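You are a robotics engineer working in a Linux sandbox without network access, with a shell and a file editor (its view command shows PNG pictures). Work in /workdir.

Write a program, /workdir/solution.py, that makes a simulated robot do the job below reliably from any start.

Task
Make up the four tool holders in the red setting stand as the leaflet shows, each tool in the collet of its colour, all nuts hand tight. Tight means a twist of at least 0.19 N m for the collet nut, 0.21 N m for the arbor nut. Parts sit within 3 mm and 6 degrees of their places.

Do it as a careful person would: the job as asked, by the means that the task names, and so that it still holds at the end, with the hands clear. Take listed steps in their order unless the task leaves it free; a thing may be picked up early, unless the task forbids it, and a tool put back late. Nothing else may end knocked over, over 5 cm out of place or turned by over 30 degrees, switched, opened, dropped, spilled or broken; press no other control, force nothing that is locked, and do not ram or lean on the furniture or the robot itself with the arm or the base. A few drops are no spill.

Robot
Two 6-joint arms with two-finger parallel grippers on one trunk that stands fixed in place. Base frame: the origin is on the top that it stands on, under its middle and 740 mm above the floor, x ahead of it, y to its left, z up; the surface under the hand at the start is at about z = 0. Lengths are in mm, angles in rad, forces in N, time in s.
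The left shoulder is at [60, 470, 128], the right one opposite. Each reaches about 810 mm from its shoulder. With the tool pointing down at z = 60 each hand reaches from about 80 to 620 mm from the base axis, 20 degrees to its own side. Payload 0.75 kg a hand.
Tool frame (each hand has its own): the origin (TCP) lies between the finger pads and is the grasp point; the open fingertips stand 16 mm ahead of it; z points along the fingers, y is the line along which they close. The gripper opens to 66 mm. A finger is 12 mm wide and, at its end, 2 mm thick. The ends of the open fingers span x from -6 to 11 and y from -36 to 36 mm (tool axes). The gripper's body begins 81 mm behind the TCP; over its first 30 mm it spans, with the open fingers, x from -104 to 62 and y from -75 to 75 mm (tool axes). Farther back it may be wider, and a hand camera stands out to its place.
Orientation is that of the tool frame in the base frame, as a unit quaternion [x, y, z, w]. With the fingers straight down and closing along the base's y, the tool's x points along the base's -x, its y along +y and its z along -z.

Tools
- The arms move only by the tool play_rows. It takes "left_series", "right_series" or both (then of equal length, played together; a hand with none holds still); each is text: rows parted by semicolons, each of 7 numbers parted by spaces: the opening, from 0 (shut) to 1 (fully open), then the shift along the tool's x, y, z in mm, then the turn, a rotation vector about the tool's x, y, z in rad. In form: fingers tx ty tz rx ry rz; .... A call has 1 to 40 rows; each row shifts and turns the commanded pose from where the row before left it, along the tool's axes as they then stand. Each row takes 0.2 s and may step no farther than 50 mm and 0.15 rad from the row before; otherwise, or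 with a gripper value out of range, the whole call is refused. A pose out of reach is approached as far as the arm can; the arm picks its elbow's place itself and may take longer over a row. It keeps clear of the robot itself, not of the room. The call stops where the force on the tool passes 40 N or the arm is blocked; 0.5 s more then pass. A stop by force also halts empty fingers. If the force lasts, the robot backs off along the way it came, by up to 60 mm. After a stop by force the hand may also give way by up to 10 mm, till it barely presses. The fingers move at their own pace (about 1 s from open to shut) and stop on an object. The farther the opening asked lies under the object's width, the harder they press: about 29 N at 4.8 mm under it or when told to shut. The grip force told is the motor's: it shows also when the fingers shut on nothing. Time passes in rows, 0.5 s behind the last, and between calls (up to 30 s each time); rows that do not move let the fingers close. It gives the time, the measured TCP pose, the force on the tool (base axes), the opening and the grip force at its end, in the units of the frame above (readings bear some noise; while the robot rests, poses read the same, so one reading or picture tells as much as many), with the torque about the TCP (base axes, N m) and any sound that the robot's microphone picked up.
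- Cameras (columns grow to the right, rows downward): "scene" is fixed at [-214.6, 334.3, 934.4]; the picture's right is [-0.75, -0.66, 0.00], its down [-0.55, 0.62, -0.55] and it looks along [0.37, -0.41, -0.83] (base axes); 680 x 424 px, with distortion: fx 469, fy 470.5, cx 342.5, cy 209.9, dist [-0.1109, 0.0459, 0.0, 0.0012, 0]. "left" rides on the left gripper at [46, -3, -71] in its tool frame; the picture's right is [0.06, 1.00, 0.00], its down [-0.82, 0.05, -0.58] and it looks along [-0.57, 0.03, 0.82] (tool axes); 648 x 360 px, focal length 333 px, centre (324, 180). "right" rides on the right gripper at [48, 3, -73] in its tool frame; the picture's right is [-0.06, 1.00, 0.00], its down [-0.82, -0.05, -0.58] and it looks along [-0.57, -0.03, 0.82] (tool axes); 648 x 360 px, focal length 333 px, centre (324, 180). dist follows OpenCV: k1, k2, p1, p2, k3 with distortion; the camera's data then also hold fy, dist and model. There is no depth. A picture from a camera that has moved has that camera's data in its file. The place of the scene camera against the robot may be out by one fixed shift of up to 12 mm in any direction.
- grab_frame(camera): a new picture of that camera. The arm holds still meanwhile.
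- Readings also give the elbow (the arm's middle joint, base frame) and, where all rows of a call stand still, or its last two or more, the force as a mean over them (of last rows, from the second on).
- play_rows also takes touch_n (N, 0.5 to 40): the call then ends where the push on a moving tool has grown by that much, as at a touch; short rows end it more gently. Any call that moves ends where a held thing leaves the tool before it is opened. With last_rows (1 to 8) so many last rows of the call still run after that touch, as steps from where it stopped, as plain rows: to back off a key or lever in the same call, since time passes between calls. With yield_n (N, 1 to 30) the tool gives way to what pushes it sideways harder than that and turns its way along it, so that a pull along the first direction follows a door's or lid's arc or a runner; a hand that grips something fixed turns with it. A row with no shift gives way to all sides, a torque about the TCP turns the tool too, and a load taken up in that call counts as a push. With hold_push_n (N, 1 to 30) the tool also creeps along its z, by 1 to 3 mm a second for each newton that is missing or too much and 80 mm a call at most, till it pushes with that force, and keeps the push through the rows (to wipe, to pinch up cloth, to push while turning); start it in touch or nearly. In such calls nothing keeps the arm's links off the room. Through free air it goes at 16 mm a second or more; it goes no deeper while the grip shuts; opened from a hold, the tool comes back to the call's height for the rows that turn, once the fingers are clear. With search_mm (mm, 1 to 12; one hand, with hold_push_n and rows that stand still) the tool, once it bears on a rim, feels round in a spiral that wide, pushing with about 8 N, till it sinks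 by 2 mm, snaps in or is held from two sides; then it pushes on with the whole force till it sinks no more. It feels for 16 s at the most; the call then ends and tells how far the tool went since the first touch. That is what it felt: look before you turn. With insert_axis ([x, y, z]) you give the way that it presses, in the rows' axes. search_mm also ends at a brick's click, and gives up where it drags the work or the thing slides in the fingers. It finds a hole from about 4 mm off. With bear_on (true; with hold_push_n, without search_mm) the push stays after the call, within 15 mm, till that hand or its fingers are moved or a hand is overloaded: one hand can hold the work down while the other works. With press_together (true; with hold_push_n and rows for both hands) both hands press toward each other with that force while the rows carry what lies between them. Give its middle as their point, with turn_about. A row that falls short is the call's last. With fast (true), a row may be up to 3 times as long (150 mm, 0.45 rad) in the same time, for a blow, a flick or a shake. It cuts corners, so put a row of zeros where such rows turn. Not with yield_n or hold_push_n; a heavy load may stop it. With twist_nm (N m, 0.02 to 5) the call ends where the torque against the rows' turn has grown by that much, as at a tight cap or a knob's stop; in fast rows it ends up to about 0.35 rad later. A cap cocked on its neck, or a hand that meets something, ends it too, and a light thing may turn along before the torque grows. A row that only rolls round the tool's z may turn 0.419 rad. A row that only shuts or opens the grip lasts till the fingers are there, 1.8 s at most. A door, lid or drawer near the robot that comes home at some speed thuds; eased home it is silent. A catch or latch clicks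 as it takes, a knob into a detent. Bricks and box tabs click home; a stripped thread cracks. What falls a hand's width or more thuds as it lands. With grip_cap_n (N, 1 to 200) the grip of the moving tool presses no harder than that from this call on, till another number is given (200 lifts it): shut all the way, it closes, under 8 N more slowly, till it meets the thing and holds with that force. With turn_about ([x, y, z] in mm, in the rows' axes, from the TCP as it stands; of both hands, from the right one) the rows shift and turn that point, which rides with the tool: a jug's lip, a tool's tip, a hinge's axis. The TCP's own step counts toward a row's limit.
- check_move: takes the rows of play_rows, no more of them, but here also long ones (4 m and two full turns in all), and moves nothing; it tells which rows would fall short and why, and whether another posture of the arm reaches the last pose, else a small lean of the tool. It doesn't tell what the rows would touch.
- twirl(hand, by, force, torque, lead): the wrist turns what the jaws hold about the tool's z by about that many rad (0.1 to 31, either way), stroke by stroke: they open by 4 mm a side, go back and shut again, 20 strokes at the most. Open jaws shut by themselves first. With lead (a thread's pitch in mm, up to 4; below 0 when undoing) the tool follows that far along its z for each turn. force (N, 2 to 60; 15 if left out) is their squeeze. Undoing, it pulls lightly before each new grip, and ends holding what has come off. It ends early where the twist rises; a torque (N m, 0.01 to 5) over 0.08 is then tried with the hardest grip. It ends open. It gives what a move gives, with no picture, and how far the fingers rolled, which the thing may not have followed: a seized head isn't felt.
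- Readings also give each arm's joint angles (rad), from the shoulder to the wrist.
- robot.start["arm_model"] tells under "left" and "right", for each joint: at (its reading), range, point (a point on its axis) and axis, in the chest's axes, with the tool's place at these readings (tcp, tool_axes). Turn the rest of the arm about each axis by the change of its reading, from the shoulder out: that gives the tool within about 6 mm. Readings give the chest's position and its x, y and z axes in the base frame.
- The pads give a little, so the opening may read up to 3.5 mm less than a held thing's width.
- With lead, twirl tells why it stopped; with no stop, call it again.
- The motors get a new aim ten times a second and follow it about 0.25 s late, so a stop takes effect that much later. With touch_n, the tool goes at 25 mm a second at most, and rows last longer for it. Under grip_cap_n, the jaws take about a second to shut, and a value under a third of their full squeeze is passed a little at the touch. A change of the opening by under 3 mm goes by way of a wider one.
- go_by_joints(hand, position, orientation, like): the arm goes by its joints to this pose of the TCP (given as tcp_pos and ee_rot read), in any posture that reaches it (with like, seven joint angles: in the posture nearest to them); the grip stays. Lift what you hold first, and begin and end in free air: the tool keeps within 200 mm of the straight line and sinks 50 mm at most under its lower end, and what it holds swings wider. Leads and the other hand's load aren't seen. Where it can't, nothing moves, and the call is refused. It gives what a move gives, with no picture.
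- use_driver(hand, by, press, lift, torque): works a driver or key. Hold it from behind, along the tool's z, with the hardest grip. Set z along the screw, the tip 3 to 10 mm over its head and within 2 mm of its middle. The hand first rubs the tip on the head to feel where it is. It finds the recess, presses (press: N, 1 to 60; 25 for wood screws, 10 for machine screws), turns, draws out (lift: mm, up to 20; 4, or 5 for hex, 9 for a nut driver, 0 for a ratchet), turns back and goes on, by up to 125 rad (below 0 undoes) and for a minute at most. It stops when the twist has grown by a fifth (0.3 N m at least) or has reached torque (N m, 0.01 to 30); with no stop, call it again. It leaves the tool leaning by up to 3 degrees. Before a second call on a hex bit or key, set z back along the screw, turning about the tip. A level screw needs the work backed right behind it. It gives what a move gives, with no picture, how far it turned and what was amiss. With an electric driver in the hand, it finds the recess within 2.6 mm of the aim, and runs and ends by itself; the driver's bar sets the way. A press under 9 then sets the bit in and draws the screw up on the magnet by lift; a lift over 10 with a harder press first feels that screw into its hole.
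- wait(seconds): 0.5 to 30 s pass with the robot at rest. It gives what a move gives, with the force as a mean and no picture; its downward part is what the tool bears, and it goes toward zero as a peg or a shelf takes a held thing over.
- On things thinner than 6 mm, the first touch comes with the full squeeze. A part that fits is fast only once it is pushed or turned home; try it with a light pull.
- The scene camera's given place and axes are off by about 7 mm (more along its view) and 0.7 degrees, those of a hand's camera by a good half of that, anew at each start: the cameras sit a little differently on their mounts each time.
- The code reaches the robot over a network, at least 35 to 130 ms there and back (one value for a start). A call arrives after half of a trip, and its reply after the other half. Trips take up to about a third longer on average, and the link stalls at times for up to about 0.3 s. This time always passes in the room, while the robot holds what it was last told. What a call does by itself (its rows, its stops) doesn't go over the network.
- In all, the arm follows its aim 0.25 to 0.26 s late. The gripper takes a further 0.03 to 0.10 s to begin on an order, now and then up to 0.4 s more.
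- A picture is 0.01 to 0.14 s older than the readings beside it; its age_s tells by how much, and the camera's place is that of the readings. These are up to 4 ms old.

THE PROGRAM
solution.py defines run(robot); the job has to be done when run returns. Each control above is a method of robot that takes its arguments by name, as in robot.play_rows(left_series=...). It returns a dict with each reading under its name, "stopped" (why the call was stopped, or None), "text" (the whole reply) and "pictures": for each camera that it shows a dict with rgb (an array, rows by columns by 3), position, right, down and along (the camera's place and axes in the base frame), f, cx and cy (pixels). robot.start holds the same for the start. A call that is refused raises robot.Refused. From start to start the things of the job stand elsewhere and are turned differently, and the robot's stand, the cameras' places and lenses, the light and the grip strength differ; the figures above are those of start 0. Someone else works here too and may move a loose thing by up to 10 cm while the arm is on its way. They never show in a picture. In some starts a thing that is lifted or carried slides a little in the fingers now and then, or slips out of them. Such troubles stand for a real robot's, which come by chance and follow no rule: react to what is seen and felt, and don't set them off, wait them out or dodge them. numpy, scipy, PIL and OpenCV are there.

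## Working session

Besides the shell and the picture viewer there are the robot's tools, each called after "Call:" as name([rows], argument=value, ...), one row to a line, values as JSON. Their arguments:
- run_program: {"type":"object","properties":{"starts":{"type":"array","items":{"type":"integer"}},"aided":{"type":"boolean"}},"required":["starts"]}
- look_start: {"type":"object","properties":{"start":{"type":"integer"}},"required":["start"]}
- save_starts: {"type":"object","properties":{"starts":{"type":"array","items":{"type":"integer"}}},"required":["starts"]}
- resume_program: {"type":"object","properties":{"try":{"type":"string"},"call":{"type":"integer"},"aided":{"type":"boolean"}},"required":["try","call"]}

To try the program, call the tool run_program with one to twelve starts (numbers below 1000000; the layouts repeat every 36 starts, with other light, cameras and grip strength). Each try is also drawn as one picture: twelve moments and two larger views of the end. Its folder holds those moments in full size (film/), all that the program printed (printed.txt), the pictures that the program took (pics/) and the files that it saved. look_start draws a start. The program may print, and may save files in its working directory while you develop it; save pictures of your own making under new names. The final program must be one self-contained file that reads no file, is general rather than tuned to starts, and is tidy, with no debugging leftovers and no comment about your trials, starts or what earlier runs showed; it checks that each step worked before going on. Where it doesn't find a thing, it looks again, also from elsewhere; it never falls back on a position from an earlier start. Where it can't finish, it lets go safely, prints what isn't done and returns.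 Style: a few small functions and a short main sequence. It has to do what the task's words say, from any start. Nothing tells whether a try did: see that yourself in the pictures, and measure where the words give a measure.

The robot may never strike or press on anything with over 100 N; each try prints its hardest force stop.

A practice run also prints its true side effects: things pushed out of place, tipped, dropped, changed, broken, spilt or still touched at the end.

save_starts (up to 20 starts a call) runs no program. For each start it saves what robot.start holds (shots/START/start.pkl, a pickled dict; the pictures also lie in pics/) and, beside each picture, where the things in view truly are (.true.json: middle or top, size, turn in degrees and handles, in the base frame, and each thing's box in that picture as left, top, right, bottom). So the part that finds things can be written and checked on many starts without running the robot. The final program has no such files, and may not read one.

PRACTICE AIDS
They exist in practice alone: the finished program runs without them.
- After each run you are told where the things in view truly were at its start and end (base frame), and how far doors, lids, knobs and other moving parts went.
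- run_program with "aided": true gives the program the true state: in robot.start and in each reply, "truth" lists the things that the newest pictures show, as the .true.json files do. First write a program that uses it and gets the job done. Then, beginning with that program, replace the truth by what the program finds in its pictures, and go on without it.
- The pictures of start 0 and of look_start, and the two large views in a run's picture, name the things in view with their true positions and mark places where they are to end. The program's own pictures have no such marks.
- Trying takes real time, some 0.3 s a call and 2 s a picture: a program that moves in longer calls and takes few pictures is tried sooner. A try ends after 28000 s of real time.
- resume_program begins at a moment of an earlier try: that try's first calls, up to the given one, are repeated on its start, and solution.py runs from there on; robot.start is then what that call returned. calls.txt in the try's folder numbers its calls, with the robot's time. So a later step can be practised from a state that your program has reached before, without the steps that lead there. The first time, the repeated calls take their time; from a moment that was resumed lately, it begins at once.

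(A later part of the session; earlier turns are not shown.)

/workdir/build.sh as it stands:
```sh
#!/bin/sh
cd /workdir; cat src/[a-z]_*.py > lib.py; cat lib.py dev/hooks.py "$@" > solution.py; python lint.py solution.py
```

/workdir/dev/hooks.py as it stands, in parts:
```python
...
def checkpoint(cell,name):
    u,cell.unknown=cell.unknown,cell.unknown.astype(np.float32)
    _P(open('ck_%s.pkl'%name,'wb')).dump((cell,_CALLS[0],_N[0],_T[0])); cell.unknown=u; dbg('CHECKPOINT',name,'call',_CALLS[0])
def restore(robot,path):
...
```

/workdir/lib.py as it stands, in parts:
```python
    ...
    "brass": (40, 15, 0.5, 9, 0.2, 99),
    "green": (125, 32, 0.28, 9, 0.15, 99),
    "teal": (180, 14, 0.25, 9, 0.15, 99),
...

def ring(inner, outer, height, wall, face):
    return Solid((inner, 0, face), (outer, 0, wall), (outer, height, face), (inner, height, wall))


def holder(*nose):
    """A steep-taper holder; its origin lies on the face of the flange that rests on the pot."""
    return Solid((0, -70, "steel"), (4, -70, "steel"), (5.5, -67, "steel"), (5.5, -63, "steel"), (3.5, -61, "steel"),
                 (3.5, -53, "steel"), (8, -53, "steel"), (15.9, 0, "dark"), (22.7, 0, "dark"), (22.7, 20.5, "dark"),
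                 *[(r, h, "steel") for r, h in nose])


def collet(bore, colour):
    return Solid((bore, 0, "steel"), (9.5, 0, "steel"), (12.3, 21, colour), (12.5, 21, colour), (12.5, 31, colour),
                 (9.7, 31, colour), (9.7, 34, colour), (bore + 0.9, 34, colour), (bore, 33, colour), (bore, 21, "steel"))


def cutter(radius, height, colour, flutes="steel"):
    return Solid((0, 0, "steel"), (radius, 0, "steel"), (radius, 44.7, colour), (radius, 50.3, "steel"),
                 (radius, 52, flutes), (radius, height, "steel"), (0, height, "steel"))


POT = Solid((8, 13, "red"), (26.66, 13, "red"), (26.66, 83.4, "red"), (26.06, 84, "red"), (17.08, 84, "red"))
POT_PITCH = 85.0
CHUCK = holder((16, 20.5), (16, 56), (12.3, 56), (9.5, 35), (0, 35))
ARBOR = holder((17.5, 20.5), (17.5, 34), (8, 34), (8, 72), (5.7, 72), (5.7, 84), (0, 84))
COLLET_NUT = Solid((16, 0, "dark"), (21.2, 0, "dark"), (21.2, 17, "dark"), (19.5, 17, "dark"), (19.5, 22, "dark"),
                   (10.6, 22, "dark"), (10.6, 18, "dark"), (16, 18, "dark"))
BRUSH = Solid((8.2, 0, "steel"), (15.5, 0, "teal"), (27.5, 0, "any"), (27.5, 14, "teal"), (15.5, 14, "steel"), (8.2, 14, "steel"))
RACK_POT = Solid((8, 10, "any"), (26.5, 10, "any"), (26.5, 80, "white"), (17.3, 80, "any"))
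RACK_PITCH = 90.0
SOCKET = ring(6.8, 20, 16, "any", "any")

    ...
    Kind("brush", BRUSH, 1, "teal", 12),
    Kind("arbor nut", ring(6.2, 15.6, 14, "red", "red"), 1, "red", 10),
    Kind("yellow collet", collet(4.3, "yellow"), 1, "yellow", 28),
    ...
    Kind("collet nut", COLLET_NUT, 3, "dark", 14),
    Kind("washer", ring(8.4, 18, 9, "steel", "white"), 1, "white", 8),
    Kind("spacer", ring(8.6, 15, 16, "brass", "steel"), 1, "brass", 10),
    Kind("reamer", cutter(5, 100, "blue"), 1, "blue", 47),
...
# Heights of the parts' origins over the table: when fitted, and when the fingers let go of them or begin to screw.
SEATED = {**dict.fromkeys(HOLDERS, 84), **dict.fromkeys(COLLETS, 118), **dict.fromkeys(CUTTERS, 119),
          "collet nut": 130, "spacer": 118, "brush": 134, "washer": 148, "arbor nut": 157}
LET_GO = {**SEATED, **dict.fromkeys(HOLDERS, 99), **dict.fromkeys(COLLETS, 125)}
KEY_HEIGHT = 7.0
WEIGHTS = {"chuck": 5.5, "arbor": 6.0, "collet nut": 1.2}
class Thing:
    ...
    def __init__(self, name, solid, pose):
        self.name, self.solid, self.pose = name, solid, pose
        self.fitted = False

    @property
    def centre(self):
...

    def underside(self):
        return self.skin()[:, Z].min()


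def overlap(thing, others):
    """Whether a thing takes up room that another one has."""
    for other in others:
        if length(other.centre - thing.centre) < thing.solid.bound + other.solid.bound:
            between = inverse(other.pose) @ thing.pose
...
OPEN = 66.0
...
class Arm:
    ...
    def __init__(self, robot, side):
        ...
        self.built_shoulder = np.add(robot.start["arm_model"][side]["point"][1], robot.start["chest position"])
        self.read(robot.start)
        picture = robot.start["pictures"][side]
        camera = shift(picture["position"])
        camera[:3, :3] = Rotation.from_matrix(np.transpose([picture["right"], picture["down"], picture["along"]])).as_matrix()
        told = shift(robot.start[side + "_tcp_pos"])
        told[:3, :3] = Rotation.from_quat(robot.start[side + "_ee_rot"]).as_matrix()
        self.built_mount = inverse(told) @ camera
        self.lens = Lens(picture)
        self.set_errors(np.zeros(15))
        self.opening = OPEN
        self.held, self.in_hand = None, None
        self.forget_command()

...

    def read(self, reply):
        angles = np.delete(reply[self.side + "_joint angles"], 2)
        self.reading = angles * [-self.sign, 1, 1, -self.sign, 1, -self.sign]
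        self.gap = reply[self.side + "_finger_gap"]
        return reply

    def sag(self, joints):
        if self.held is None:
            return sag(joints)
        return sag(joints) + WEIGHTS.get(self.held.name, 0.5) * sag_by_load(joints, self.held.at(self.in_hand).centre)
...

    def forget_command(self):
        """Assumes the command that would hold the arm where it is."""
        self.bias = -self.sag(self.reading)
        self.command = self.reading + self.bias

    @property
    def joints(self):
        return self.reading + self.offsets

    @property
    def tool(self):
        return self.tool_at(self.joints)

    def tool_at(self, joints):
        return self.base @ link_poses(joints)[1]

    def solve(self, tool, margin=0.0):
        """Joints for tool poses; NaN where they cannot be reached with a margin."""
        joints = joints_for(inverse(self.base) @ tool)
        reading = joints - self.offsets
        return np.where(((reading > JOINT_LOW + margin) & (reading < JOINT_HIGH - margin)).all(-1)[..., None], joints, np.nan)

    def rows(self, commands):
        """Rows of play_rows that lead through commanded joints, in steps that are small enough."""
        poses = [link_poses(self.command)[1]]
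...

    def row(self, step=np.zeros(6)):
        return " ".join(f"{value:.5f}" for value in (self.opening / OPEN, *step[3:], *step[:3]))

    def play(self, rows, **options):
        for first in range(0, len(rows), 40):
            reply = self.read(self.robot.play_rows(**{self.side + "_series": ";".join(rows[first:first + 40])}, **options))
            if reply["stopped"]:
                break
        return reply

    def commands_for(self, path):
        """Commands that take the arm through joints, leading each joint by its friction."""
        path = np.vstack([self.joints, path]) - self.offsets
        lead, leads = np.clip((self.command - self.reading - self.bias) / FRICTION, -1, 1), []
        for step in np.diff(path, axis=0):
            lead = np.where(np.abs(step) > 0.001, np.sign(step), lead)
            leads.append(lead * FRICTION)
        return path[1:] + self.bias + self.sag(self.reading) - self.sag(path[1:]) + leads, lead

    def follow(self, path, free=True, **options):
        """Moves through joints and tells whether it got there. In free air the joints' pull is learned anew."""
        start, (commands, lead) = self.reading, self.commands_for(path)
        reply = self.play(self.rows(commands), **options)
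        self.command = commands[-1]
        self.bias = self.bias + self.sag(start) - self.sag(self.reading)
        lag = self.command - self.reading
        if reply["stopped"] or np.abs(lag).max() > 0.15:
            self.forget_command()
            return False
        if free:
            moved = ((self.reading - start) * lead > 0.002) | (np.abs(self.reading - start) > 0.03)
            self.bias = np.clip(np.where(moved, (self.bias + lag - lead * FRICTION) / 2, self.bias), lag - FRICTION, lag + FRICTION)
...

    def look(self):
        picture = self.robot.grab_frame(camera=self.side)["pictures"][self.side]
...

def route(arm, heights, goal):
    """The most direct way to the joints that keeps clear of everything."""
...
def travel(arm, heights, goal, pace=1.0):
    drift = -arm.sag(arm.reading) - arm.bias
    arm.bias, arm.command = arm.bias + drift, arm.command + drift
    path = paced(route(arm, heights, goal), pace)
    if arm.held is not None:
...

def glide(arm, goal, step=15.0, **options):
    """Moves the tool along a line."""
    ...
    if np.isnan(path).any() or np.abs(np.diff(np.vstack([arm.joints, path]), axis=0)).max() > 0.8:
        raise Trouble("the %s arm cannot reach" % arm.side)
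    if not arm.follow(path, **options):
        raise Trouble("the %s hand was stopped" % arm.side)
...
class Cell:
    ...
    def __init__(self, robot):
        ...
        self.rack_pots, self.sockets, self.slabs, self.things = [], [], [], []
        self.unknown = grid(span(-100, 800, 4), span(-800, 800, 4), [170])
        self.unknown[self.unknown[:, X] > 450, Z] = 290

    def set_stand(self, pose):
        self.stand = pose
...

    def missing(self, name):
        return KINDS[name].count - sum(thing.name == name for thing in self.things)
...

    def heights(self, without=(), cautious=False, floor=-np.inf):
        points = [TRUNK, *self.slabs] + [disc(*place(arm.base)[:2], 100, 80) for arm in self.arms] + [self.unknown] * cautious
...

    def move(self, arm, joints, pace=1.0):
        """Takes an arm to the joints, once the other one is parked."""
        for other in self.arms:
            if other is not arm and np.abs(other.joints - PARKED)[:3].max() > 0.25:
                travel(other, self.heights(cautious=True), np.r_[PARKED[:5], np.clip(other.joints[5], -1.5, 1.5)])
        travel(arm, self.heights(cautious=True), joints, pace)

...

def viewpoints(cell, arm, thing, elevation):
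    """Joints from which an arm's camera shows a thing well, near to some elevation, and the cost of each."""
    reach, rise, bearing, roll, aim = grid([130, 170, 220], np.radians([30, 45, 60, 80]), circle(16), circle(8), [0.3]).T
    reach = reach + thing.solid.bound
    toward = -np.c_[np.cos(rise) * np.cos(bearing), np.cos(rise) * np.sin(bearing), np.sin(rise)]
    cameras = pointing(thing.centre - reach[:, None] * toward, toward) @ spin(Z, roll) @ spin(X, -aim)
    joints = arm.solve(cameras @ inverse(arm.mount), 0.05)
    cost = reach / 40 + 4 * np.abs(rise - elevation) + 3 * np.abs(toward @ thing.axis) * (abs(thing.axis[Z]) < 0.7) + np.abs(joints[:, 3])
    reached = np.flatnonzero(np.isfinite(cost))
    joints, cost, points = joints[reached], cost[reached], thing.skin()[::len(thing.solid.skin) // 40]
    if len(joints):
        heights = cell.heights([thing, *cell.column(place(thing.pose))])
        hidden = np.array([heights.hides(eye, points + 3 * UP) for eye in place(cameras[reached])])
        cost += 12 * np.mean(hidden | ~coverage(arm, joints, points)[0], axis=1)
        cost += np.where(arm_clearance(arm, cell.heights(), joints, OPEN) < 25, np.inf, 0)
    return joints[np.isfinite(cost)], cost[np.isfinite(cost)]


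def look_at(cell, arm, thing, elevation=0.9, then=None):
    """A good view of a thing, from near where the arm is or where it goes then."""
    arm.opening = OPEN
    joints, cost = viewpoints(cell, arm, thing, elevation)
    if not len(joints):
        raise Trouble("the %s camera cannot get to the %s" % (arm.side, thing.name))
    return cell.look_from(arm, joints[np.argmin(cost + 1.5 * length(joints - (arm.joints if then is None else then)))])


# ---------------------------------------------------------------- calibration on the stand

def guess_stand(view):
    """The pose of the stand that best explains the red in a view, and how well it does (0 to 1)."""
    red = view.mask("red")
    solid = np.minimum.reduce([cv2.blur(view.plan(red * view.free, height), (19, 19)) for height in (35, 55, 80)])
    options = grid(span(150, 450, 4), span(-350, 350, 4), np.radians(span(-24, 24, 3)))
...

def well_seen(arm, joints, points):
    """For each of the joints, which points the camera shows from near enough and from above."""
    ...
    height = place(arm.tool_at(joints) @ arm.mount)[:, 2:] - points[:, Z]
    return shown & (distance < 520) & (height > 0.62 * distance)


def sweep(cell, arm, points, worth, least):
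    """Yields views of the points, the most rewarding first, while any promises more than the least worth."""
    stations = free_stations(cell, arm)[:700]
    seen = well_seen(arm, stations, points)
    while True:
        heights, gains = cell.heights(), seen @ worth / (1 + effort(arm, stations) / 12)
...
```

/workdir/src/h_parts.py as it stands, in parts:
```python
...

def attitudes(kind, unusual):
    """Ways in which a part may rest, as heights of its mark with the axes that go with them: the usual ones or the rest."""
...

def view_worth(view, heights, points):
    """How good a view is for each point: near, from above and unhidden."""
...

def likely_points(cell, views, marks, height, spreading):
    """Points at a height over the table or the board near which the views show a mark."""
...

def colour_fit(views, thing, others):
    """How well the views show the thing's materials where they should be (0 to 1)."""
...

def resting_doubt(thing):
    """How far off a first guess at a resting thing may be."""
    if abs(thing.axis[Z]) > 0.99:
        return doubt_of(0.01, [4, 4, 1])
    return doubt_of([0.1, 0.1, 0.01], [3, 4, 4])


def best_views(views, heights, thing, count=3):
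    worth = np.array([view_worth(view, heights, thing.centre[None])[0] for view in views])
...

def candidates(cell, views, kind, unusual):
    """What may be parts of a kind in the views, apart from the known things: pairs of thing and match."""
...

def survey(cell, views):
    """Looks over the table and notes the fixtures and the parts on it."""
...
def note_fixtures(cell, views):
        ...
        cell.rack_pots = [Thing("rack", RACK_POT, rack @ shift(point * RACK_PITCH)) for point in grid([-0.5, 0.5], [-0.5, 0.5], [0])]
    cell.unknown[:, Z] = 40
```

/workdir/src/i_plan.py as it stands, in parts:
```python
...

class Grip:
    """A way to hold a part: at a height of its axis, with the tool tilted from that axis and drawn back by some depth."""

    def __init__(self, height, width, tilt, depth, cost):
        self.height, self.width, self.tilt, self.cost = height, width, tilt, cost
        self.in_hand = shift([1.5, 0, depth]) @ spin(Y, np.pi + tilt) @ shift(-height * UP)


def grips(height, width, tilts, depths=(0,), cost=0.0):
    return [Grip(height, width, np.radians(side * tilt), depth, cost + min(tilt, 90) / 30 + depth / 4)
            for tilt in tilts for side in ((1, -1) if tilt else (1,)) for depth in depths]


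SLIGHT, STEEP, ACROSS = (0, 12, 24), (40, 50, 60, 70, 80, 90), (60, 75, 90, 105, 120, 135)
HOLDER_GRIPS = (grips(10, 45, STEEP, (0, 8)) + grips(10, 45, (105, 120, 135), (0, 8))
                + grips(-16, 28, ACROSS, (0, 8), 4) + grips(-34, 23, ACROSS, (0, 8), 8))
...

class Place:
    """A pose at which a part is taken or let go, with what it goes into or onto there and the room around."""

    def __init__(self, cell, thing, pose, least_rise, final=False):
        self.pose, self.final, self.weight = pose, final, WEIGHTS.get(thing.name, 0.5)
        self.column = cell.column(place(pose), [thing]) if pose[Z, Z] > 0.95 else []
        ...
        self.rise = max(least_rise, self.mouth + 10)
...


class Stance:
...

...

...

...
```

```bash
cd /workdir && cat > ed.py <<'E'
def sub(f,a,b,n=1):
    f=f if '/' in f else __import__('glob').glob('src/%s_*.py'%f)[0]
    s=open(f).read(); assert a in s,(f,a); open(f,'w').write(s.replace(a,b,n))
def between(f,a,b,new):
    """replaces from the start of a up to (not including) b"""
    f=f if '/' in f else __import__('glob').glob('src/%s_*.py'%f)[0]
    s=open(f).read(); i=s.index(a); j=len(s) if b is None else s.index(b,i+1); open(f,'w').write(s[:i]+new+s[j:])
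E
python - <<'E'
from ed import *
# ---- models
between('b','def ring(','RACK_POT =','''def ring(inner, outer, height, wall, face):
    """A ring; its radii are given at the bottom and at the top."""
    return Solid((inner[0], 0, face), (outer[0], 0, wall), (outer[1], height, face), (inner[1], height, wall))


def holder(*nose):
    """A steep-taper holder; its origin lies on the face of the flange that rests on the pot."""
    return Solid((0, -70, "steel"), (4, -70, "steel"), (5.5, -67, "steel"), (5.5, -63, "steel"), (3.5, -61, "steel"),
                 (3.5, -53, "steel"), (8, -53, "steel"), (16.1, 0, "dark"), (22.75, 0, "dark"), (22.75, 19.9, "dark"),
                 *[(r, h, "steel") for r, h in nose])


def collet(bore, colour):
    return Solid((bore, 0, "steel"), (9.3, 0, "steel"), (12.3, 21, colour), (12.5, 21, colour), (12.5, 30.8, colour),
                 (9.8, 30.8, colour), (9.5, 33.8, colour), (bore + 1.1, 33.8, colour), (bore, 32.5, colour), (bore, 21, "steel"))


def cutter(radius, height, colour, flutes="steel"):
    return Solid((0, 0, "steel"), (radius, 0, "steel"), (radius, 44, colour), (radius, 50.3, "steel"),
                 (radius, 52, flutes), (radius, height, "steel"), (0, height, "steel"))


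POT = Solid((8, 13, "red"), (26.66, 13, "red"), (26.66, 83.4, "red"), (26.06, 84, "red"), (17.08, 84, "red"))
POT_PITCH = 85.0
CHUCK = holder((16, 19.9), (16, 43.5), (15.55, 55.5), (13.55, 55.5), (9.7, 34.2), (0, 34.2))
ARBOR = holder((17.9, 19.9), (17.9, 34.2), (8, 34.2), (8, 71.6), (5.8, 71.6), (5.8, 83.3), (0, 83.3))
COLLET_NUT = Solid((16, 0, "dark"), (21.25, 0, "dark"), (21.25, 16, "dark"), (19.6, 17.7, "dark"), (19.15, 21.6, "dark"),
                   (11, 21.6, "dark"), (11, 16.3, "dark"), (16, 16.3, "dark"))
BRUSH = Solid((9.05, 0, "steel"), (15.5, 0, "teal"), (27.3, 0.5, "any"), (27.4, 12.5, "teal"), (15.5, 14.2, "steel"), (9.1, 14.2, "steel"))
''')
sub('b','SOCKET = ring(6.8, 20, 16,','SOCKET = ring((6.8, 6.8), (20, 20), 16,')
sub('b','ring(6.2, 15.6, 14,','ring((7.2, 6.35), (15.2, 15.55), 13.8,')
sub('b','ring(8.4, 18, 9,','ring((8.6, 8.3), (17.7, 17.9), 9,')
sub('b','ring(8.6, 15, 16,','ring((8.7, 9.1), (15.05, 14.6), 15.9,')
between('b','SEATED =','KEY_HEIGHT','''SEATED = {**dict.fromkeys(HOLDERS, 84), **dict.fromkeys(COLLETS + CUTTERS, 118),
          "collet nut": 131, "spacer": 118, "brush": 134, "washer": 148, "arbor nut": 157}
LET_GO = {**SEATED, **dict.fromkeys(HOLDERS, 99), **dict.fromkeys(COLLETS, 125), "collet nut": 137, "arbor nut": 165}
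''')
sub('b','        self.fitted = False\n','        self.fitted = self.tight = False\n')
sub('b','''    def underside(self):
        return self.skin()[:, Z].min()
''','''    def underside(self):
        return self.skin()[:, Z].min()

    @property
    def foot(self):
        """The point of the axis that enters first."""
        return place(self.pose) + self.solid.bottom * self.axis
''')
sub('b','''    "green": (125, 32,''','''    "green": (115, 45,''')
# ---- arm
between('d','        self.read(robot.start)','        self.lens =','''        self.read(robot.start)
        picture = robot.start["pictures"][side]
        camera = shift(picture["position"])
        camera[:3, :3] = Rotation.from_matrix(np.transpose([picture["right"], picture["down"], picture["along"]])).as_matrix()
        self.built_mount = inverse(self.told) @ camera
''')
sub('d','''        self.held, self.in_hand = None, None
''','''        self.held, self.in_hand, self.grip = None, None, None
        self.mishaps = np.zeros((0, 6))
''')
between('d','    def read(self','    def sag(self','''    def read(self, reply):
        self.angles = reply[self.side + "_joint angles"]
        self.reading = np.delete(self.angles, 2) * [-self.sign, 1, 1, -self.sign, 1, -self.sign]
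        self.told = shift(reply[self.side + "_tcp_pos"])
        self.told[:3, :3] = Rotation.from_quat(reply[self.side + "_ee_rot"]).as_matrix()
        self.gap = reply[self.side + "_finger_gap"]
        return reply

''')
between('d','    def forget_command','    @property','''    def forget_command(self):
        """Assumes the command that would hold the arm where it is."""
        self.bias = -self.sag(self.reading)
        self.command, self.command_known = self.reading + self.bias, False

    def renew_command(self):
        """Makes the assumed command the robot's own again. This needs free air around the hand."""
        goal = self.told @ inverse(link_poses(self.reading)[1]) @ link_poses(self.command)[1]
        dbg("renew from", place(self.tool))
        try:
            self.read(self.robot.go_by_joints(hand=self.side, position=place(goal).tolist(), like=list(self.angles),
                                              orientation=Rotation.from_matrix(goal[:3, :3]).as_quat().tolist()))
            self.command_known = True
        except self.robot.Refused:
            dbg("renew refused")
            pass
        dbg("renew to", place(self.tool))

    @property
    def load(self):
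        """The held part, where it is now."""
        return self.held.at(self.tool @ self.in_hand)

''')
between('d','    def rows(self','    def commands_for','''    def row(self, step=np.zeros(6)):
        return " ".join(f"{value:.5f}" for value in (self.opening / OPEN, *step[3:], *step[:3]))

    def rows(self, poses):
        return [self.row(step) for step in to_twist(inverse(poses[:-1]) @ poses[1:])]

    def commanded_poses(self, commands):
        """Poses that lead through commanded joints in steps that are small enough for a row."""
        poses = [link_poses(self.command)[1]]
        for pose in link_poses(commands)[1]:
            poses.extend(straight(poses[-1], pose, 49.0))
        return np.array(poses)

    def allowed(self, poses):
        """Whether the robot finds the way through commanded poses in reach and clear of its own body."""
        rows = self.rows(poses[np.unique(np.linspace(0, len(poses) - 1, 41).astype(int))])
        try:
            return "every row is in reach" in self.robot.check_move(**{self.side + "_series": ";".join(rows)})["text"]
        except self.robot.Refused:
            return False

    def play(self, rows, **options):
        for first in range(0, len(rows), 40):
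            reply = self.read(self.robot.play_rows(**{self.side + "_series": ";".join(rows[first:first + 40])}, **options))
            if reply["stopped"]:
                break
        if reply["stopped"] or options:
            self.forget_command()
        return reply

''')
between('d','    def follow(self','    def look(self','''    def follow(self, path, free=True):
        """Moves through joints and tells whether it got there. In free air the joints' pull is learned anew."""
        start, (commands, lead) = self.reading, self.commands_for(path)
        poses = self.commanded_poses(commands)
        if not self.allowed(poses) or self.play(self.rows(poses))["stopped"]:
            self.mishaps = np.vstack([self.mishaps, path[-1]])
            return False
        self.command = commands[-1]
        self.bias = self.bias + self.sag(start) - self.sag(self.reading)
        lag = self.command - self.reading
        if free:
            moved = ((self.reading - start) * lead > 0.002) | (np.abs(self.reading - start) > 0.03)
            self.bias = np.clip(np.where(moved, (self.bias + lag - lead * FRICTION) / 2, self.bias), lag - FRICTION, lag + FRICTION)
        return np.abs(lag).max() < 0.25

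    def shunned(self, joints):
        """A cost for postures near those at which something went wrong."""
        return 8 * np.exp(-(length(joints[:, None] - self.mishaps) / 0.3) ** 2).sum(1)

''')
# ---- room
between('e','def route(arm','def glide','''def ways(arm, goal):
    """Yields ways to the joints as lists of corners: first the direct ones, then some roundabout ones."""
    start, rng = arm.joints, np.random.default_rng(len(arm.mishaps))
    yield [start, goal]
    for rise in (40, 90, 160):
        first, last = raised(arm, start, rise), raised(arm, goal, rise)
        yield [start, first, last, goal]
        yield [start, first, raised(arm, (first + last) / 2, rise), last, goal]
        yield [start, first, *[np.r_[joints[0], -0.5, 1.5, joints[3:]] for joints in (first, last)], last, goal]
    for _ in range(40):
        first, last = (raised(arm, joints, rng.uniform(20, 160)) for joints in (start, goal))
        middle = first + rng.uniform() * (last - first) + rng.normal([0, -0.3, -0.2, 0, 0, 0], [0.3, 0.3, 0.3, 0.4, 0.4, 0.4])
        yield [start, first, np.clip(middle, JOINT_LOW + 0.1, JOINT_HIGH - 0.1), last, goal]


def routes(arm, heights, goal):
    """Yields paths to the joints that keep clear of everything: those with room to spare, then the tight ones."""
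    load = np.zeros((0, 3)) if arm.held is None else carried(arm.in_hand, arm.held.solid.skin[::15])
    tight = []
    for corners in ways(arm, goal):
        path = joint_line(np.array(corners))
        kept = arm_clearance(arm, heights, path, max(arm.gap, arm.opening), load)
        tool = place(arm.tool_at(path))
        away = length(tool - tool[0]), length(tool - tool[-1])
        wanted = np.minimum(25, np.minimum(kept[0] + away[0] / 5, kept[-1] + away[1] / 5))
        shortfall = np.maximum(wanted - 5 - kept, 0).sum()
        if shortfall == 0:
            yield path
        elif not np.any((kept < 0) & (wanted > 15)):
            tight.append((shortfall + 30 * np.sum(kept < 0) + len(path) / 5, path))
    yield from (path for _, path in sorted(tight, key=lambda entry: entry[0])[:5])


def travel(arm, heights, goal, pace=1.0):
    if not arm.command_known:
        arm.renew_command()
    drift = -arm.sag(arm.reading) - arm.bias
    arm.bias, arm.command = arm.bias + drift * (not arm.command_known or "left" != arm.side * 0 + "x"), arm.command + drift * (not arm.command_known)
    for path in routes(arm, heights, goal):
        path = paced(path, pace)
        if arm.allowed(arm.commanded_poses(arm.commands_for(path)[0])):
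            if arm.follow(path):
                return
            raise Trouble("the %s arm was stopped on its way" % arm.side)
    arm.mishaps = np.vstack([arm.mishaps, goal])
    raise Trouble("there is no free way for the %s arm" % arm.side)


''')
sub('e','''    drift = -arm.sag(arm.reading) - arm.bias
    arm.bias, arm.command = arm.bias + drift * (not arm.command_known or "left" != arm.side * 0 + "x"), arm.command + drift * (not arm.command_known)
''','''    arm.bias = -arm.sag(arm.reading)
''')
sub('e','def glide(arm, goal, step=15.0, **options):','def glide(arm, goal, step=15.0, free=True):')
sub('e','''        raise Trouble("the %s arm cannot reach" % arm.side)
    if not arm.follow(path, **options):''','''        arm.mishaps = np.vstack([arm.mishaps, arm.joints])
        raise Trouble("the %s arm cannot reach" % arm.side)
    if not arm.follow(path, free):''')
# ---- cell
between('f','        self.unknown = grid','    def set_stand','''        self.surveyed, self.last_seen = False, {}

''')
between('f','    def heights(self','    def move(self','''    def support(self, point):
        return BOARD_TOP * self.on_board(point[None])[0]

    def forget(self, thing, point):
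        """Notes that a part is no longer where it was, but likely near a point."""
        self.things.remove(thing)
        self.last_seen[thing.name] = point

    def unseen(self):
        """Points on top of the room that something unknown may take up."""
        points = grid(span(-100, 800, 4), span(-800, 800, 4), [170])
        if self.surveyed:
            points[:, Z] = max([40] + [kind.solid.top + 10 for kind in KINDS.values() if self.missing(kind.name)])
        else:
            points[points[:, X] > 450, Z] = 290
        return points

    def heights(self, without=(), cautious=False, floor=-np.inf):
        points = [TRUNK, *self.slabs] + [disc(*place(arm.base)[:2], 105, 90) for arm in self.arms] + ([self.unseen()] if cautious else [])
        return Heights(np.vstack(points + [thing.skin() for thing in self.around(without)]), floor)

''')
sub('f','''    def move(self, arm, joints, pace=1.0):
        """Takes an arm to the joints, once the other one is parked."""
        for other in self.arms:
            if other is not arm and np.abs(other.joints - PARKED)[:3].max() > 0.25:
                travel(other, self.heights(cautious=True), np.r_[PARKED[:5], np.clip(other.joints[5], -1.5, 1.5)])
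''','''    def park(self, arm):
        if np.abs(arm.joints - PARKED)[:3].max() > 0.25:
            travel(arm, self.heights(cautious=True), np.r_[PARKED[:5], np.clip(arm.joints[5], -1.5, 1.5)])

    def move(self, arm, joints, pace=1.0):
        """Takes an arm to the joints, once the other one is parked."""
        self.park(self.arms[arm is self.arms[0]])
''')
between('f','def viewpoints','# ---------------------------------------------------------------- calibration','''def viewpoints(cell, arm, thing, elevation):
    """Joints from which an arm's camera shows a thing well, near to some elevation, and the cost of each."""
    reach, rise, bearing, roll = grid([130, 170, 230], np.radians([30, 45, 60, 80]), circle(16), circle(8)).T
    toward = -np.c_[np.cos(rise) * np.cos(bearing), np.cos(rise) * np.sin(bearing), np.sin(rise)]
    cameras = pointing(thing.centre - (reach + thing.solid.bound)[:, None] * toward, toward) @ spin(Z, roll) @ spin(X, -0.3)
    joints = arm.solve(cameras @ inverse(arm.mount), 0.05)
    cost = reach / 40 + 4 * np.abs(rise - elevation) + 3 * np.abs(toward @ thing.axis) * (abs(thing.axis[Z]) < 0.7) + np.abs(joints[:, 3])
    reached = np.isfinite(cost)
    joints, cost, points = joints[reached], cost[reached], thing.skin()[::len(thing.solid.skin) // 40]
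    if len(joints):
        heights = cell.heights([thing, *cell.column(place(thing.pose))])
        hidden = np.array([heights.hides(eye, points + 3 * UP) for eye in place(cameras[reached])])
        cost += 12 * np.mean(hidden | ~coverage(arm, joints, points)[0], axis=1) + arm.shunned(joints)
        cost += np.where(arm_clearance(arm, cell.heights(cautious=True), joints, OPEN) < 25, np.inf, 0)
    return joints[np.isfinite(cost)], cost[np.isfinite(cost)]


def look_at(cell, arms, thing, elevation, earlier=()):
    """A good view of a thing by the best placed of some arms, from another side than the earlier views."""
    options = []
    for arm in arms:
        joints, cost = viewpoints(cell, arm, thing, elevation)
        bearings = unit(place(arm.tool_at(joints) @ arm.mount) - thing.centre)
        cost += 1.5 * length(joints - arm.joints) + sum(20 * np.maximum(bearings @ unit(view.eye - thing.centre) - 0.6, 0) for view in earlier)
        options += [(cost.min(), arm, joints[cost.argmin()])] if len(cost) else []
    if not options:
        raise Trouble("no camera can get to the %s" % thing.name)
    _, arm, joints = min(options, key=lambda option: option[0])
    arm.opening = OPEN
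    return cell.look_from(arm, joints)


''')
sub('f','def well_seen(arm, joints, points):','def well_seen(arm, joints, points, farthest=520):')
sub('f','(distance < 520)','(distance < farthest)')
sub('f','def sweep(cell, arm, points, worth, least):','def sweep(cell, arm, points, worth, least, farthest=520):')
sub('f','''    stations = free_stations(cell, arm)[:700]
    seen = well_seen(arm, stations, points)
''','''    arm.opening, stations = OPEN, free_stations(cell, arm)[:700]
    seen = well_seen(arm, stations, points, farthest)
''')
sub('h','    cell.unknown[:, Z] = 40\n','    cell.surveyed = True\n')
sub('dev/hooks.py','''    u,cell.unknown=cell.unknown,cell.unknown.astype(np.float32)
''','')
sub('dev/hooks.py',' cell.unknown=u;','')
# ---- recognition in any attitude
between('h','def attitudes','def view_worth','''def attitudes(kind, any_way):
    """Ways in which a part may rest: the axes for one slope, with the height of the mark over the support."""
    usual = [0] if kind.name in HOLDERS else [90]
    for slope in np.radians(span(-90, 90, 15 if kind.name in HOLDERS else 30) if any_way else usual):
        headings = circle(int(44.5 * np.cos(slope)) + 1)
        axes = np.c_[np.cos(slope) * np.cos(headings), np.cos(slope) * np.sin(headings), np.sin(slope) + 0 * headings]
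        yield axes, np.max((kind.solid.start - [0, kind.mark_height]) @ [np.cos(slope), -np.sin(slope)])


''')
between('h','def likely_points','def colour_fit','''def likely_points(cell, views, marks, height, spreading, near):
    """Points at a height over the table or the board near which the views show a mark; near a point also over low plates."""
    points = []
    for support in (0, BOARD_TOP) if near is None else (0, POT.bottom, BOARD_TOP):
        mark, weight = consensus(views, marks, height + support)
        likely = cv2.dilate(mark * (weight > 0.01), np.ones((2 * int(spreading / PLAN_CELL) + 1,) * 2)) > 0.3
        likely[1::2], likely[:, 1::2] = False, False
        level = plan_points(likely, height + support)
        points.append(level[cell.on_board(level) == (support > 0)] if near is None else level[length((level - near)[:, :2]) < 50])
    return np.vstack(points)


def scored(views, images, kind, heights, points, axes):
    """For each point of a kind's mark a row: how well the best of the axes fits, the point and that axis."""
    points = points[(heights.top(points) < points[:, Z]) & (np.abs(points[:, :2] - TABLE_MIDDLE) < TABLE_REACH).all(1)]
    worth = np.array([view_worth(view, heights, points) for view in views])
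    worth *= worth >= np.sort(worth, axis=0)[-min(4, len(views))]
    scores = np.zeros((len(points), len(axes)))
    for view, image, own in zip(views, images, worth / (worth.sum(0) + 1e-3)):
        shown = np.flatnonzero(own)
        for part in np.array_split(shown, len(shown) * len(axes) // 4000 + 1) if len(shown) else []:
            score = rough_match(view, image, kind, np.repeat(points[part], len(axes), 0), np.tile(axes, (len(part), 1)))
            scores[part] += own[part, None] * score.reshape(len(part), -1)
    return np.c_[scores.max(1), points, axes[scores.argmax(1)]]


def guesses(cell, views, kind, heights, near):
    """Yields poses that may be those of a kind's parts, the likeliest first; near a point they may rest in any way."""
    images, options = [features(view, kind) for view in views], []
    for axes, height in attitudes(kind, near is not None):
        spreading = 0.7 * kind.solid.radius * (abs(axes[0, Z]) > 0.6)
        points = likely_points(cell, views, [image[..., 2] for image in images], height, spreading, near)
        options.append(scored(views, images, kind, heights, points, axes))
    for berth in cell.berths(kind.name):
        points = berth + grid(span(-6, 6, 2), span(-6, 6, 2), [kind.mark_height])
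        options.append(scored(views, images, kind, heights, points, UP[None]))
    options = np.vstack(options)
    while np.any(options[:, 0] > 0.1):
        _, point, axis = np.split(options[options[:, 0].argmax()], [1, 4])
        yield pointing(point, axis) @ shift(-kind.mark_height * UP)
        options = options[(length(options[:, 1:4] - point) > 15) | (options[:, 4:] @ axis < 0.9)]


''')
sub('f','''    def missing(self, name):''','''    def berths(self, name):
        """Places at which a part may stand in or on something."""
        others = self.sockets if name in CUTTERS else self.rack_pots if name in HOLDERS else []
        return ([place(pot.pose) + (SEATED[name] + KEY_HEIGHT * (name in HOLDERS)) * UP for pot in self.pots]
                + [place(other.pose) + RACK_POT.top * (name in HOLDERS) * UP for other in others])

    def missing(self, name):''')
between('h','def resting_doubt','def best_views','''def resting_doubt(thing):
    """How far off a first guess at a resting thing may be."""
    if abs(thing.axis[Z]) > 0.995:
        return doubt_of(0.05 if thing.name in CUTTERS else 0.01, [4, 4, 1])
    return doubt_of([0.1, 0.1, 0.01], [3, 4, 4])


''')
between('h','def candidates','def survey','''def candidates(cell, views, kind, near=None):
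    """What may be parts of a kind in the views, apart from the known things: pairs of thing and match."""
    heights, taken, found = cell.heights(), cell.around(), []
    for pose in guesses(cell, views, kind, heights, near):
        thing = Thing(kind.name, kind.solid, pose)
        if not overlap(thing, taken):
            found.append(fitted(best_views(views, heights, thing), thing, taken, resting_doubt(thing), (5, 3.5, 2.5, 2)))
            taken += [found[-1][0]] if found[-1][1] > 0.5 and near is None else []
        if len(found) > (9 if kind.name in HOLDERS or near is not None else kind.count + 2):
            break
    return sorted(found, key=lambda entry: -entry[1])


def recognise(cell, views, names, near=None):
    """Adds the missing parts of these kinds that the views show to the known things."""
    found = [entry for name in names if cell.missing(name) for entry in candidates(cell, views, KINDS[name], near)]
    for thing, match in sorted(found, key=lambda entry: -entry[1]):
        if match > 0.33 and cell.missing(thing.name) and not overlap(thing, cell.around()):
            cell.things.append(thing)
            dbg("found", thing.name, "%.2f" % match, thing.centre, thing.axis)


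''')
open('src/h_parts.py','a').write('''def follow_up(cell, views, name, least, tried):
    """Takes a closer look at what resembles a missing part in the views, unless it was tried before."""
    for thing, match in candidates(cell, views, KINDS[name])[:4]:
        mark = place(thing.pose) + KINDS[name].mark_height * thing.axis
        if cell.missing(name) and match >= least and all(length((mark - point)[:2]) > 30 for point in tried):
            dbg("follow up", name, "%.2f" % match, mark)
            tried.append(mark)
            close = [look_at(cell, cell.arms, thing, 0.8)]
            recognise(cell, close + [look_at(cell, cell.arms, thing, 1.0, close)], [name], mark)


def search(cell, name, earlier=()):
    """Finds the missing parts of a kind: by earlier views, around the place where one was last, then all over the table."""
    tried, last = [], cell.last_seen.get(name, place(cell.stand))
    if earlier:
        follow_up(cell, earlier, name, 0, tried)
    for radius in (130, 280, 1500):
        points, views = TABLE_POINTS[length((TABLE_POINTS - last)[:, :2]) < radius], []
        worth = (cell.heights().top(points) < points[:, Z] + 10).astype(float)
        for arm in sorted(cell.arms, key=lambda arm: length(place(arm.base) - last)):
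            for view in sweep(cell, arm, points, worth, 0.08 * len(points) ** 0.7, 400) if cell.missing(name) else ():
                views.append(view)
                follow_up(cell, [view], name, 0.25, tried)
                if not cell.missing(name):
                    return
        if views and cell.missing(name):
            follow_up(cell, views, name, 0, tried)
    if cell.missing(name):
        raise Trouble("the %s is not to be found" % name)


''')
# ---- planner
between('i','class Grip:','class Place:','''class Grip:
    """A way to hold a part: at a height of its axis, with the tool tilted from that axis and drawn back by some depth."""

    def __init__(self, height, width, tilt, depth, cost):
        self.height, self.width, self.tilt, self.cost = height, width, tilt, cost
        self.in_hand = shift([1.5, 0, depth]) @ spin(Y, np.pi + tilt) @ shift(-height * UP)


def grips(height, width, tilts, depths=(0,), cost=0.0):
    """Grips with the tool tilted either way; those with the camera beneath the hand see less and cost more."""
    return [Grip(height, width, np.radians(side * tilt), depth, cost + min(tilt, 90) / 30 + depth / 4 + 3 * (30 < side * tilt < 90))
            for tilt in tilts for side in ((1, -1) if tilt else (1,)) for depth in depths]


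''' + open('src/i_plan.py').read().split('\n\n\n')[2]+'\n\n\n')
between('i','class Place:','class Stance:','''class Place:
    """A pose at which a part is taken or let go, with what it goes into or onto there and the room around."""

    def __init__(self, cell, thing, pose, least_rise):
        there = thing.at(pose)
        self.pose, self.name, self.foot = pose, thing.name, there.foot
        self.column = cell.column(place(pose), [thing]) if pose[Z, Z] > 0.95 else []
        self.mouth = max([other.top() - there.underside() for other in self.column], default=0.0)
        self.rise = max(least_rise, self.mouth + 12 + KEY_HEIGHT * (thing.name in HOLDERS))
        self.heights = cell.heights([thing, *self.column], floor=1 + cell.support(there.centre))


''')
between('i','def hovers','def stance(','''def hovers(arm, tools, where):
    """Tool poses above the given ones and their joints. Where the arm's reach ends, they lean a little about the part's foot."""
    poses = shift(where.rise * UP) @ tools
    joints = arm.solve(poses, 0.07)
    across = np.cross(unit((where.foot - place(arm.base)) * [1, 1, 0]), UP)
    for lean in (0.1, 0.2) if where.name not in CUTTERS else ():
        short = np.isnan(joints[:, 0])
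        poses[short] = from_twist(np.r_[lean * across, where.foot + where.rise * UP]) @ shift(-where.foot) @ tools[short]
        joints[short] = arm.solve(poses[short], 0.07)
    return poses, joints


''')
sub('i','hovers(arm, tools, where.rise)','hovers(arm, tools, where)')
sub('i','    cost += where.weight * np.maximum(length((place(tools) - place(arm.base))[:, :2]) - 540, 0) / 90\n',
 '    cost += WEIGHTS.get(where.name, 0.5) * np.maximum(length((place(tools) - place(arm.base))[:, :2]) - 540, 0) / 90\n    cost += arm.shunned(joints) + arm.shunned(np.nan_to_num(above_joints))\n')
sub('i','LET_GO[thing.name] * UP), 25, final=True)','LET_GO[thing.name] * UP), 25)')
E
grep -n "SLIGHT, STEEP" -A16 src/i_plan.py | head -24; sed -n '/^def plan_move/,$p' src/i_plan.py | head -3
```

```text
17:SLIGHT, STEEP, ACROSS = (0, 12, 24), (40, 50, 60, 70, 80, 90), (60, 75, 90, 105, 120, 135)
18-HOLDER_GRIPS = (grips(10, 45, STEEP, (0, 8)) + grips(10, 45, (105, 120, 135), (0, 8))
19-                + grips(-16, 28, ACROSS, (0, 8), 4) + grips(-34, 23, ACROSS, (0, 8), 8))
20-COLLET_GRIPS = grips(31, 25, SLIGHT + (36, 48)) + grips(26, 25, (45, 60, 75), (8,), 2)
21-GRIPS = {
22-    "chuck": grips(41, 32, SLIGHT) + HOLDER_GRIPS + grips(36, 32, ACROSS, (0, 8), 4),
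23-    "arbor": grips(39, 35, SLIGHT) + HOLDER_GRIPS + grips(48, 16, ACROSS, (0, 8), 8),
24-    "yellow collet": COLLET_GRIPS, "blue collet": COLLET_GRIPS, "green collet": COLLET_GRIPS,
25-    "drill": grips(74, 8, SLIGHT + (36, 48, 60)) + grips(62, 8, (75, 90), (13.5,)),
26-    "reamer": grips(76, 10, SLIGHT + (36, 48, 60)) + grips(62, 10, (75, 90), (12.5,)),
27-    "end mill": grips(68, 12, SLIGHT + (36, 48, 60)) + grips(62, 12, (75, 90), (12,)),
28-    "collet nut": grips(19, 42, SLIGHT),
29-    "spacer": grips(19, 30, SLIGHT),
30-    "brush": grips(19, 55, SLIGHT),
31-    "washer": grips(18.5, 36, SLIGHT),
32-    "arbor nut": grips(19, 30, SLIGHT),
33-}
def plan_move(cell, thing, pot):
    """The next move of a part toward its pot: the cost of the whole way, the stance to take it, and where it goes."""
    ways = [(arm, grip) for arm in cell.arms for grip in GRIPS[thing.name]]
```

```bash
cd /workdir && ls && wc -l src/*.py dev/*.py && cat build.sh ed.py lg.sh
```

```text
build.sh
crop.py
dev
ed.py
last.sh
lg.sh
lib.py
lint.py
mont.py
off.py
pics
rect.py
runs
shots
show.py
showlog.py
solution.py
src
start0
t1.py
t10.py
t11.py
t12.py
t13.py
t14.py
t15.py
t16.py
t17.py
t18.py
t19.py
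t2.py
t20.py
t21.py
t22.py
t23.py
t24.py
t25.py
t26.py
t27.py
t28.py
t29.py
t3.py
t30.py
t31.py
t32.py
t33.py
t34.py
t35.py
t4.py
t5.py
t6.py
t7.py
t8.py
t9.py
tmp
truths.py
    99 src/a_geometry.py
   224 src/b_solids.py
   213 src/c_vision.py
   206 src/d_arm.py
   165 src/e_room.py
   274 src/f_cell.py
    95 src/g_find.py
   203 src/h_parts.py
   151 src/i_plan.py
   177 src/j_work.py
    54 dev/common.py
    23 dev/e1.py
    29 dev/e2.py
     8 dev/e3.py
    76 dev/hooks.py
    58 dev/k0.py
    26 dev/r1.py
    22 dev/r2.py
     8 dev/r3.py
    26 dev/r4.py
    35 dev/r5.py
    23 dev/v0.py
  2195 total
#!/bin/sh
cd /workdir; cat src/[a-z]_*.py > lib.py; cat lib.py dev/hooks.py "$@" > solution.py; python lint.py solution.py
def sub(f,a,b,n=1):
    f=f if '/' in f else __import__('glob').glob('src/%s_*.py'%f)[0]
    s=open(f).read(); assert a in s,(f,a); open(f,'w').write(s.replace(a,b,n))
def between(f,a,b,new):
    """replaces from the start of a up to (not including) b"""
    f=f if '/' in f else __import__('glob').glob('src/%s_*.py'%f)[0]
    s=open(f).read(); i=s.index(a); j=len(s) if b is None else s.index(b,i+1); open(f,'w').write(s[:i]+new+s[j:])
#!/bin/sh
# lg.sh RUN START [grep-pattern]
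sed -n '/CHECKPOINT/,$p' runs/$1_start$2/log.txt | sed 's/ (the readings are from after the stop)//; s/; the commanded pose is now the measured one//; s/  */ /g; s/\[ /[/g; s/ c[0-9]* p[0-9]*\]/]/' | grep -E "${3:-.}" | cut -c1-${4:-330}
```

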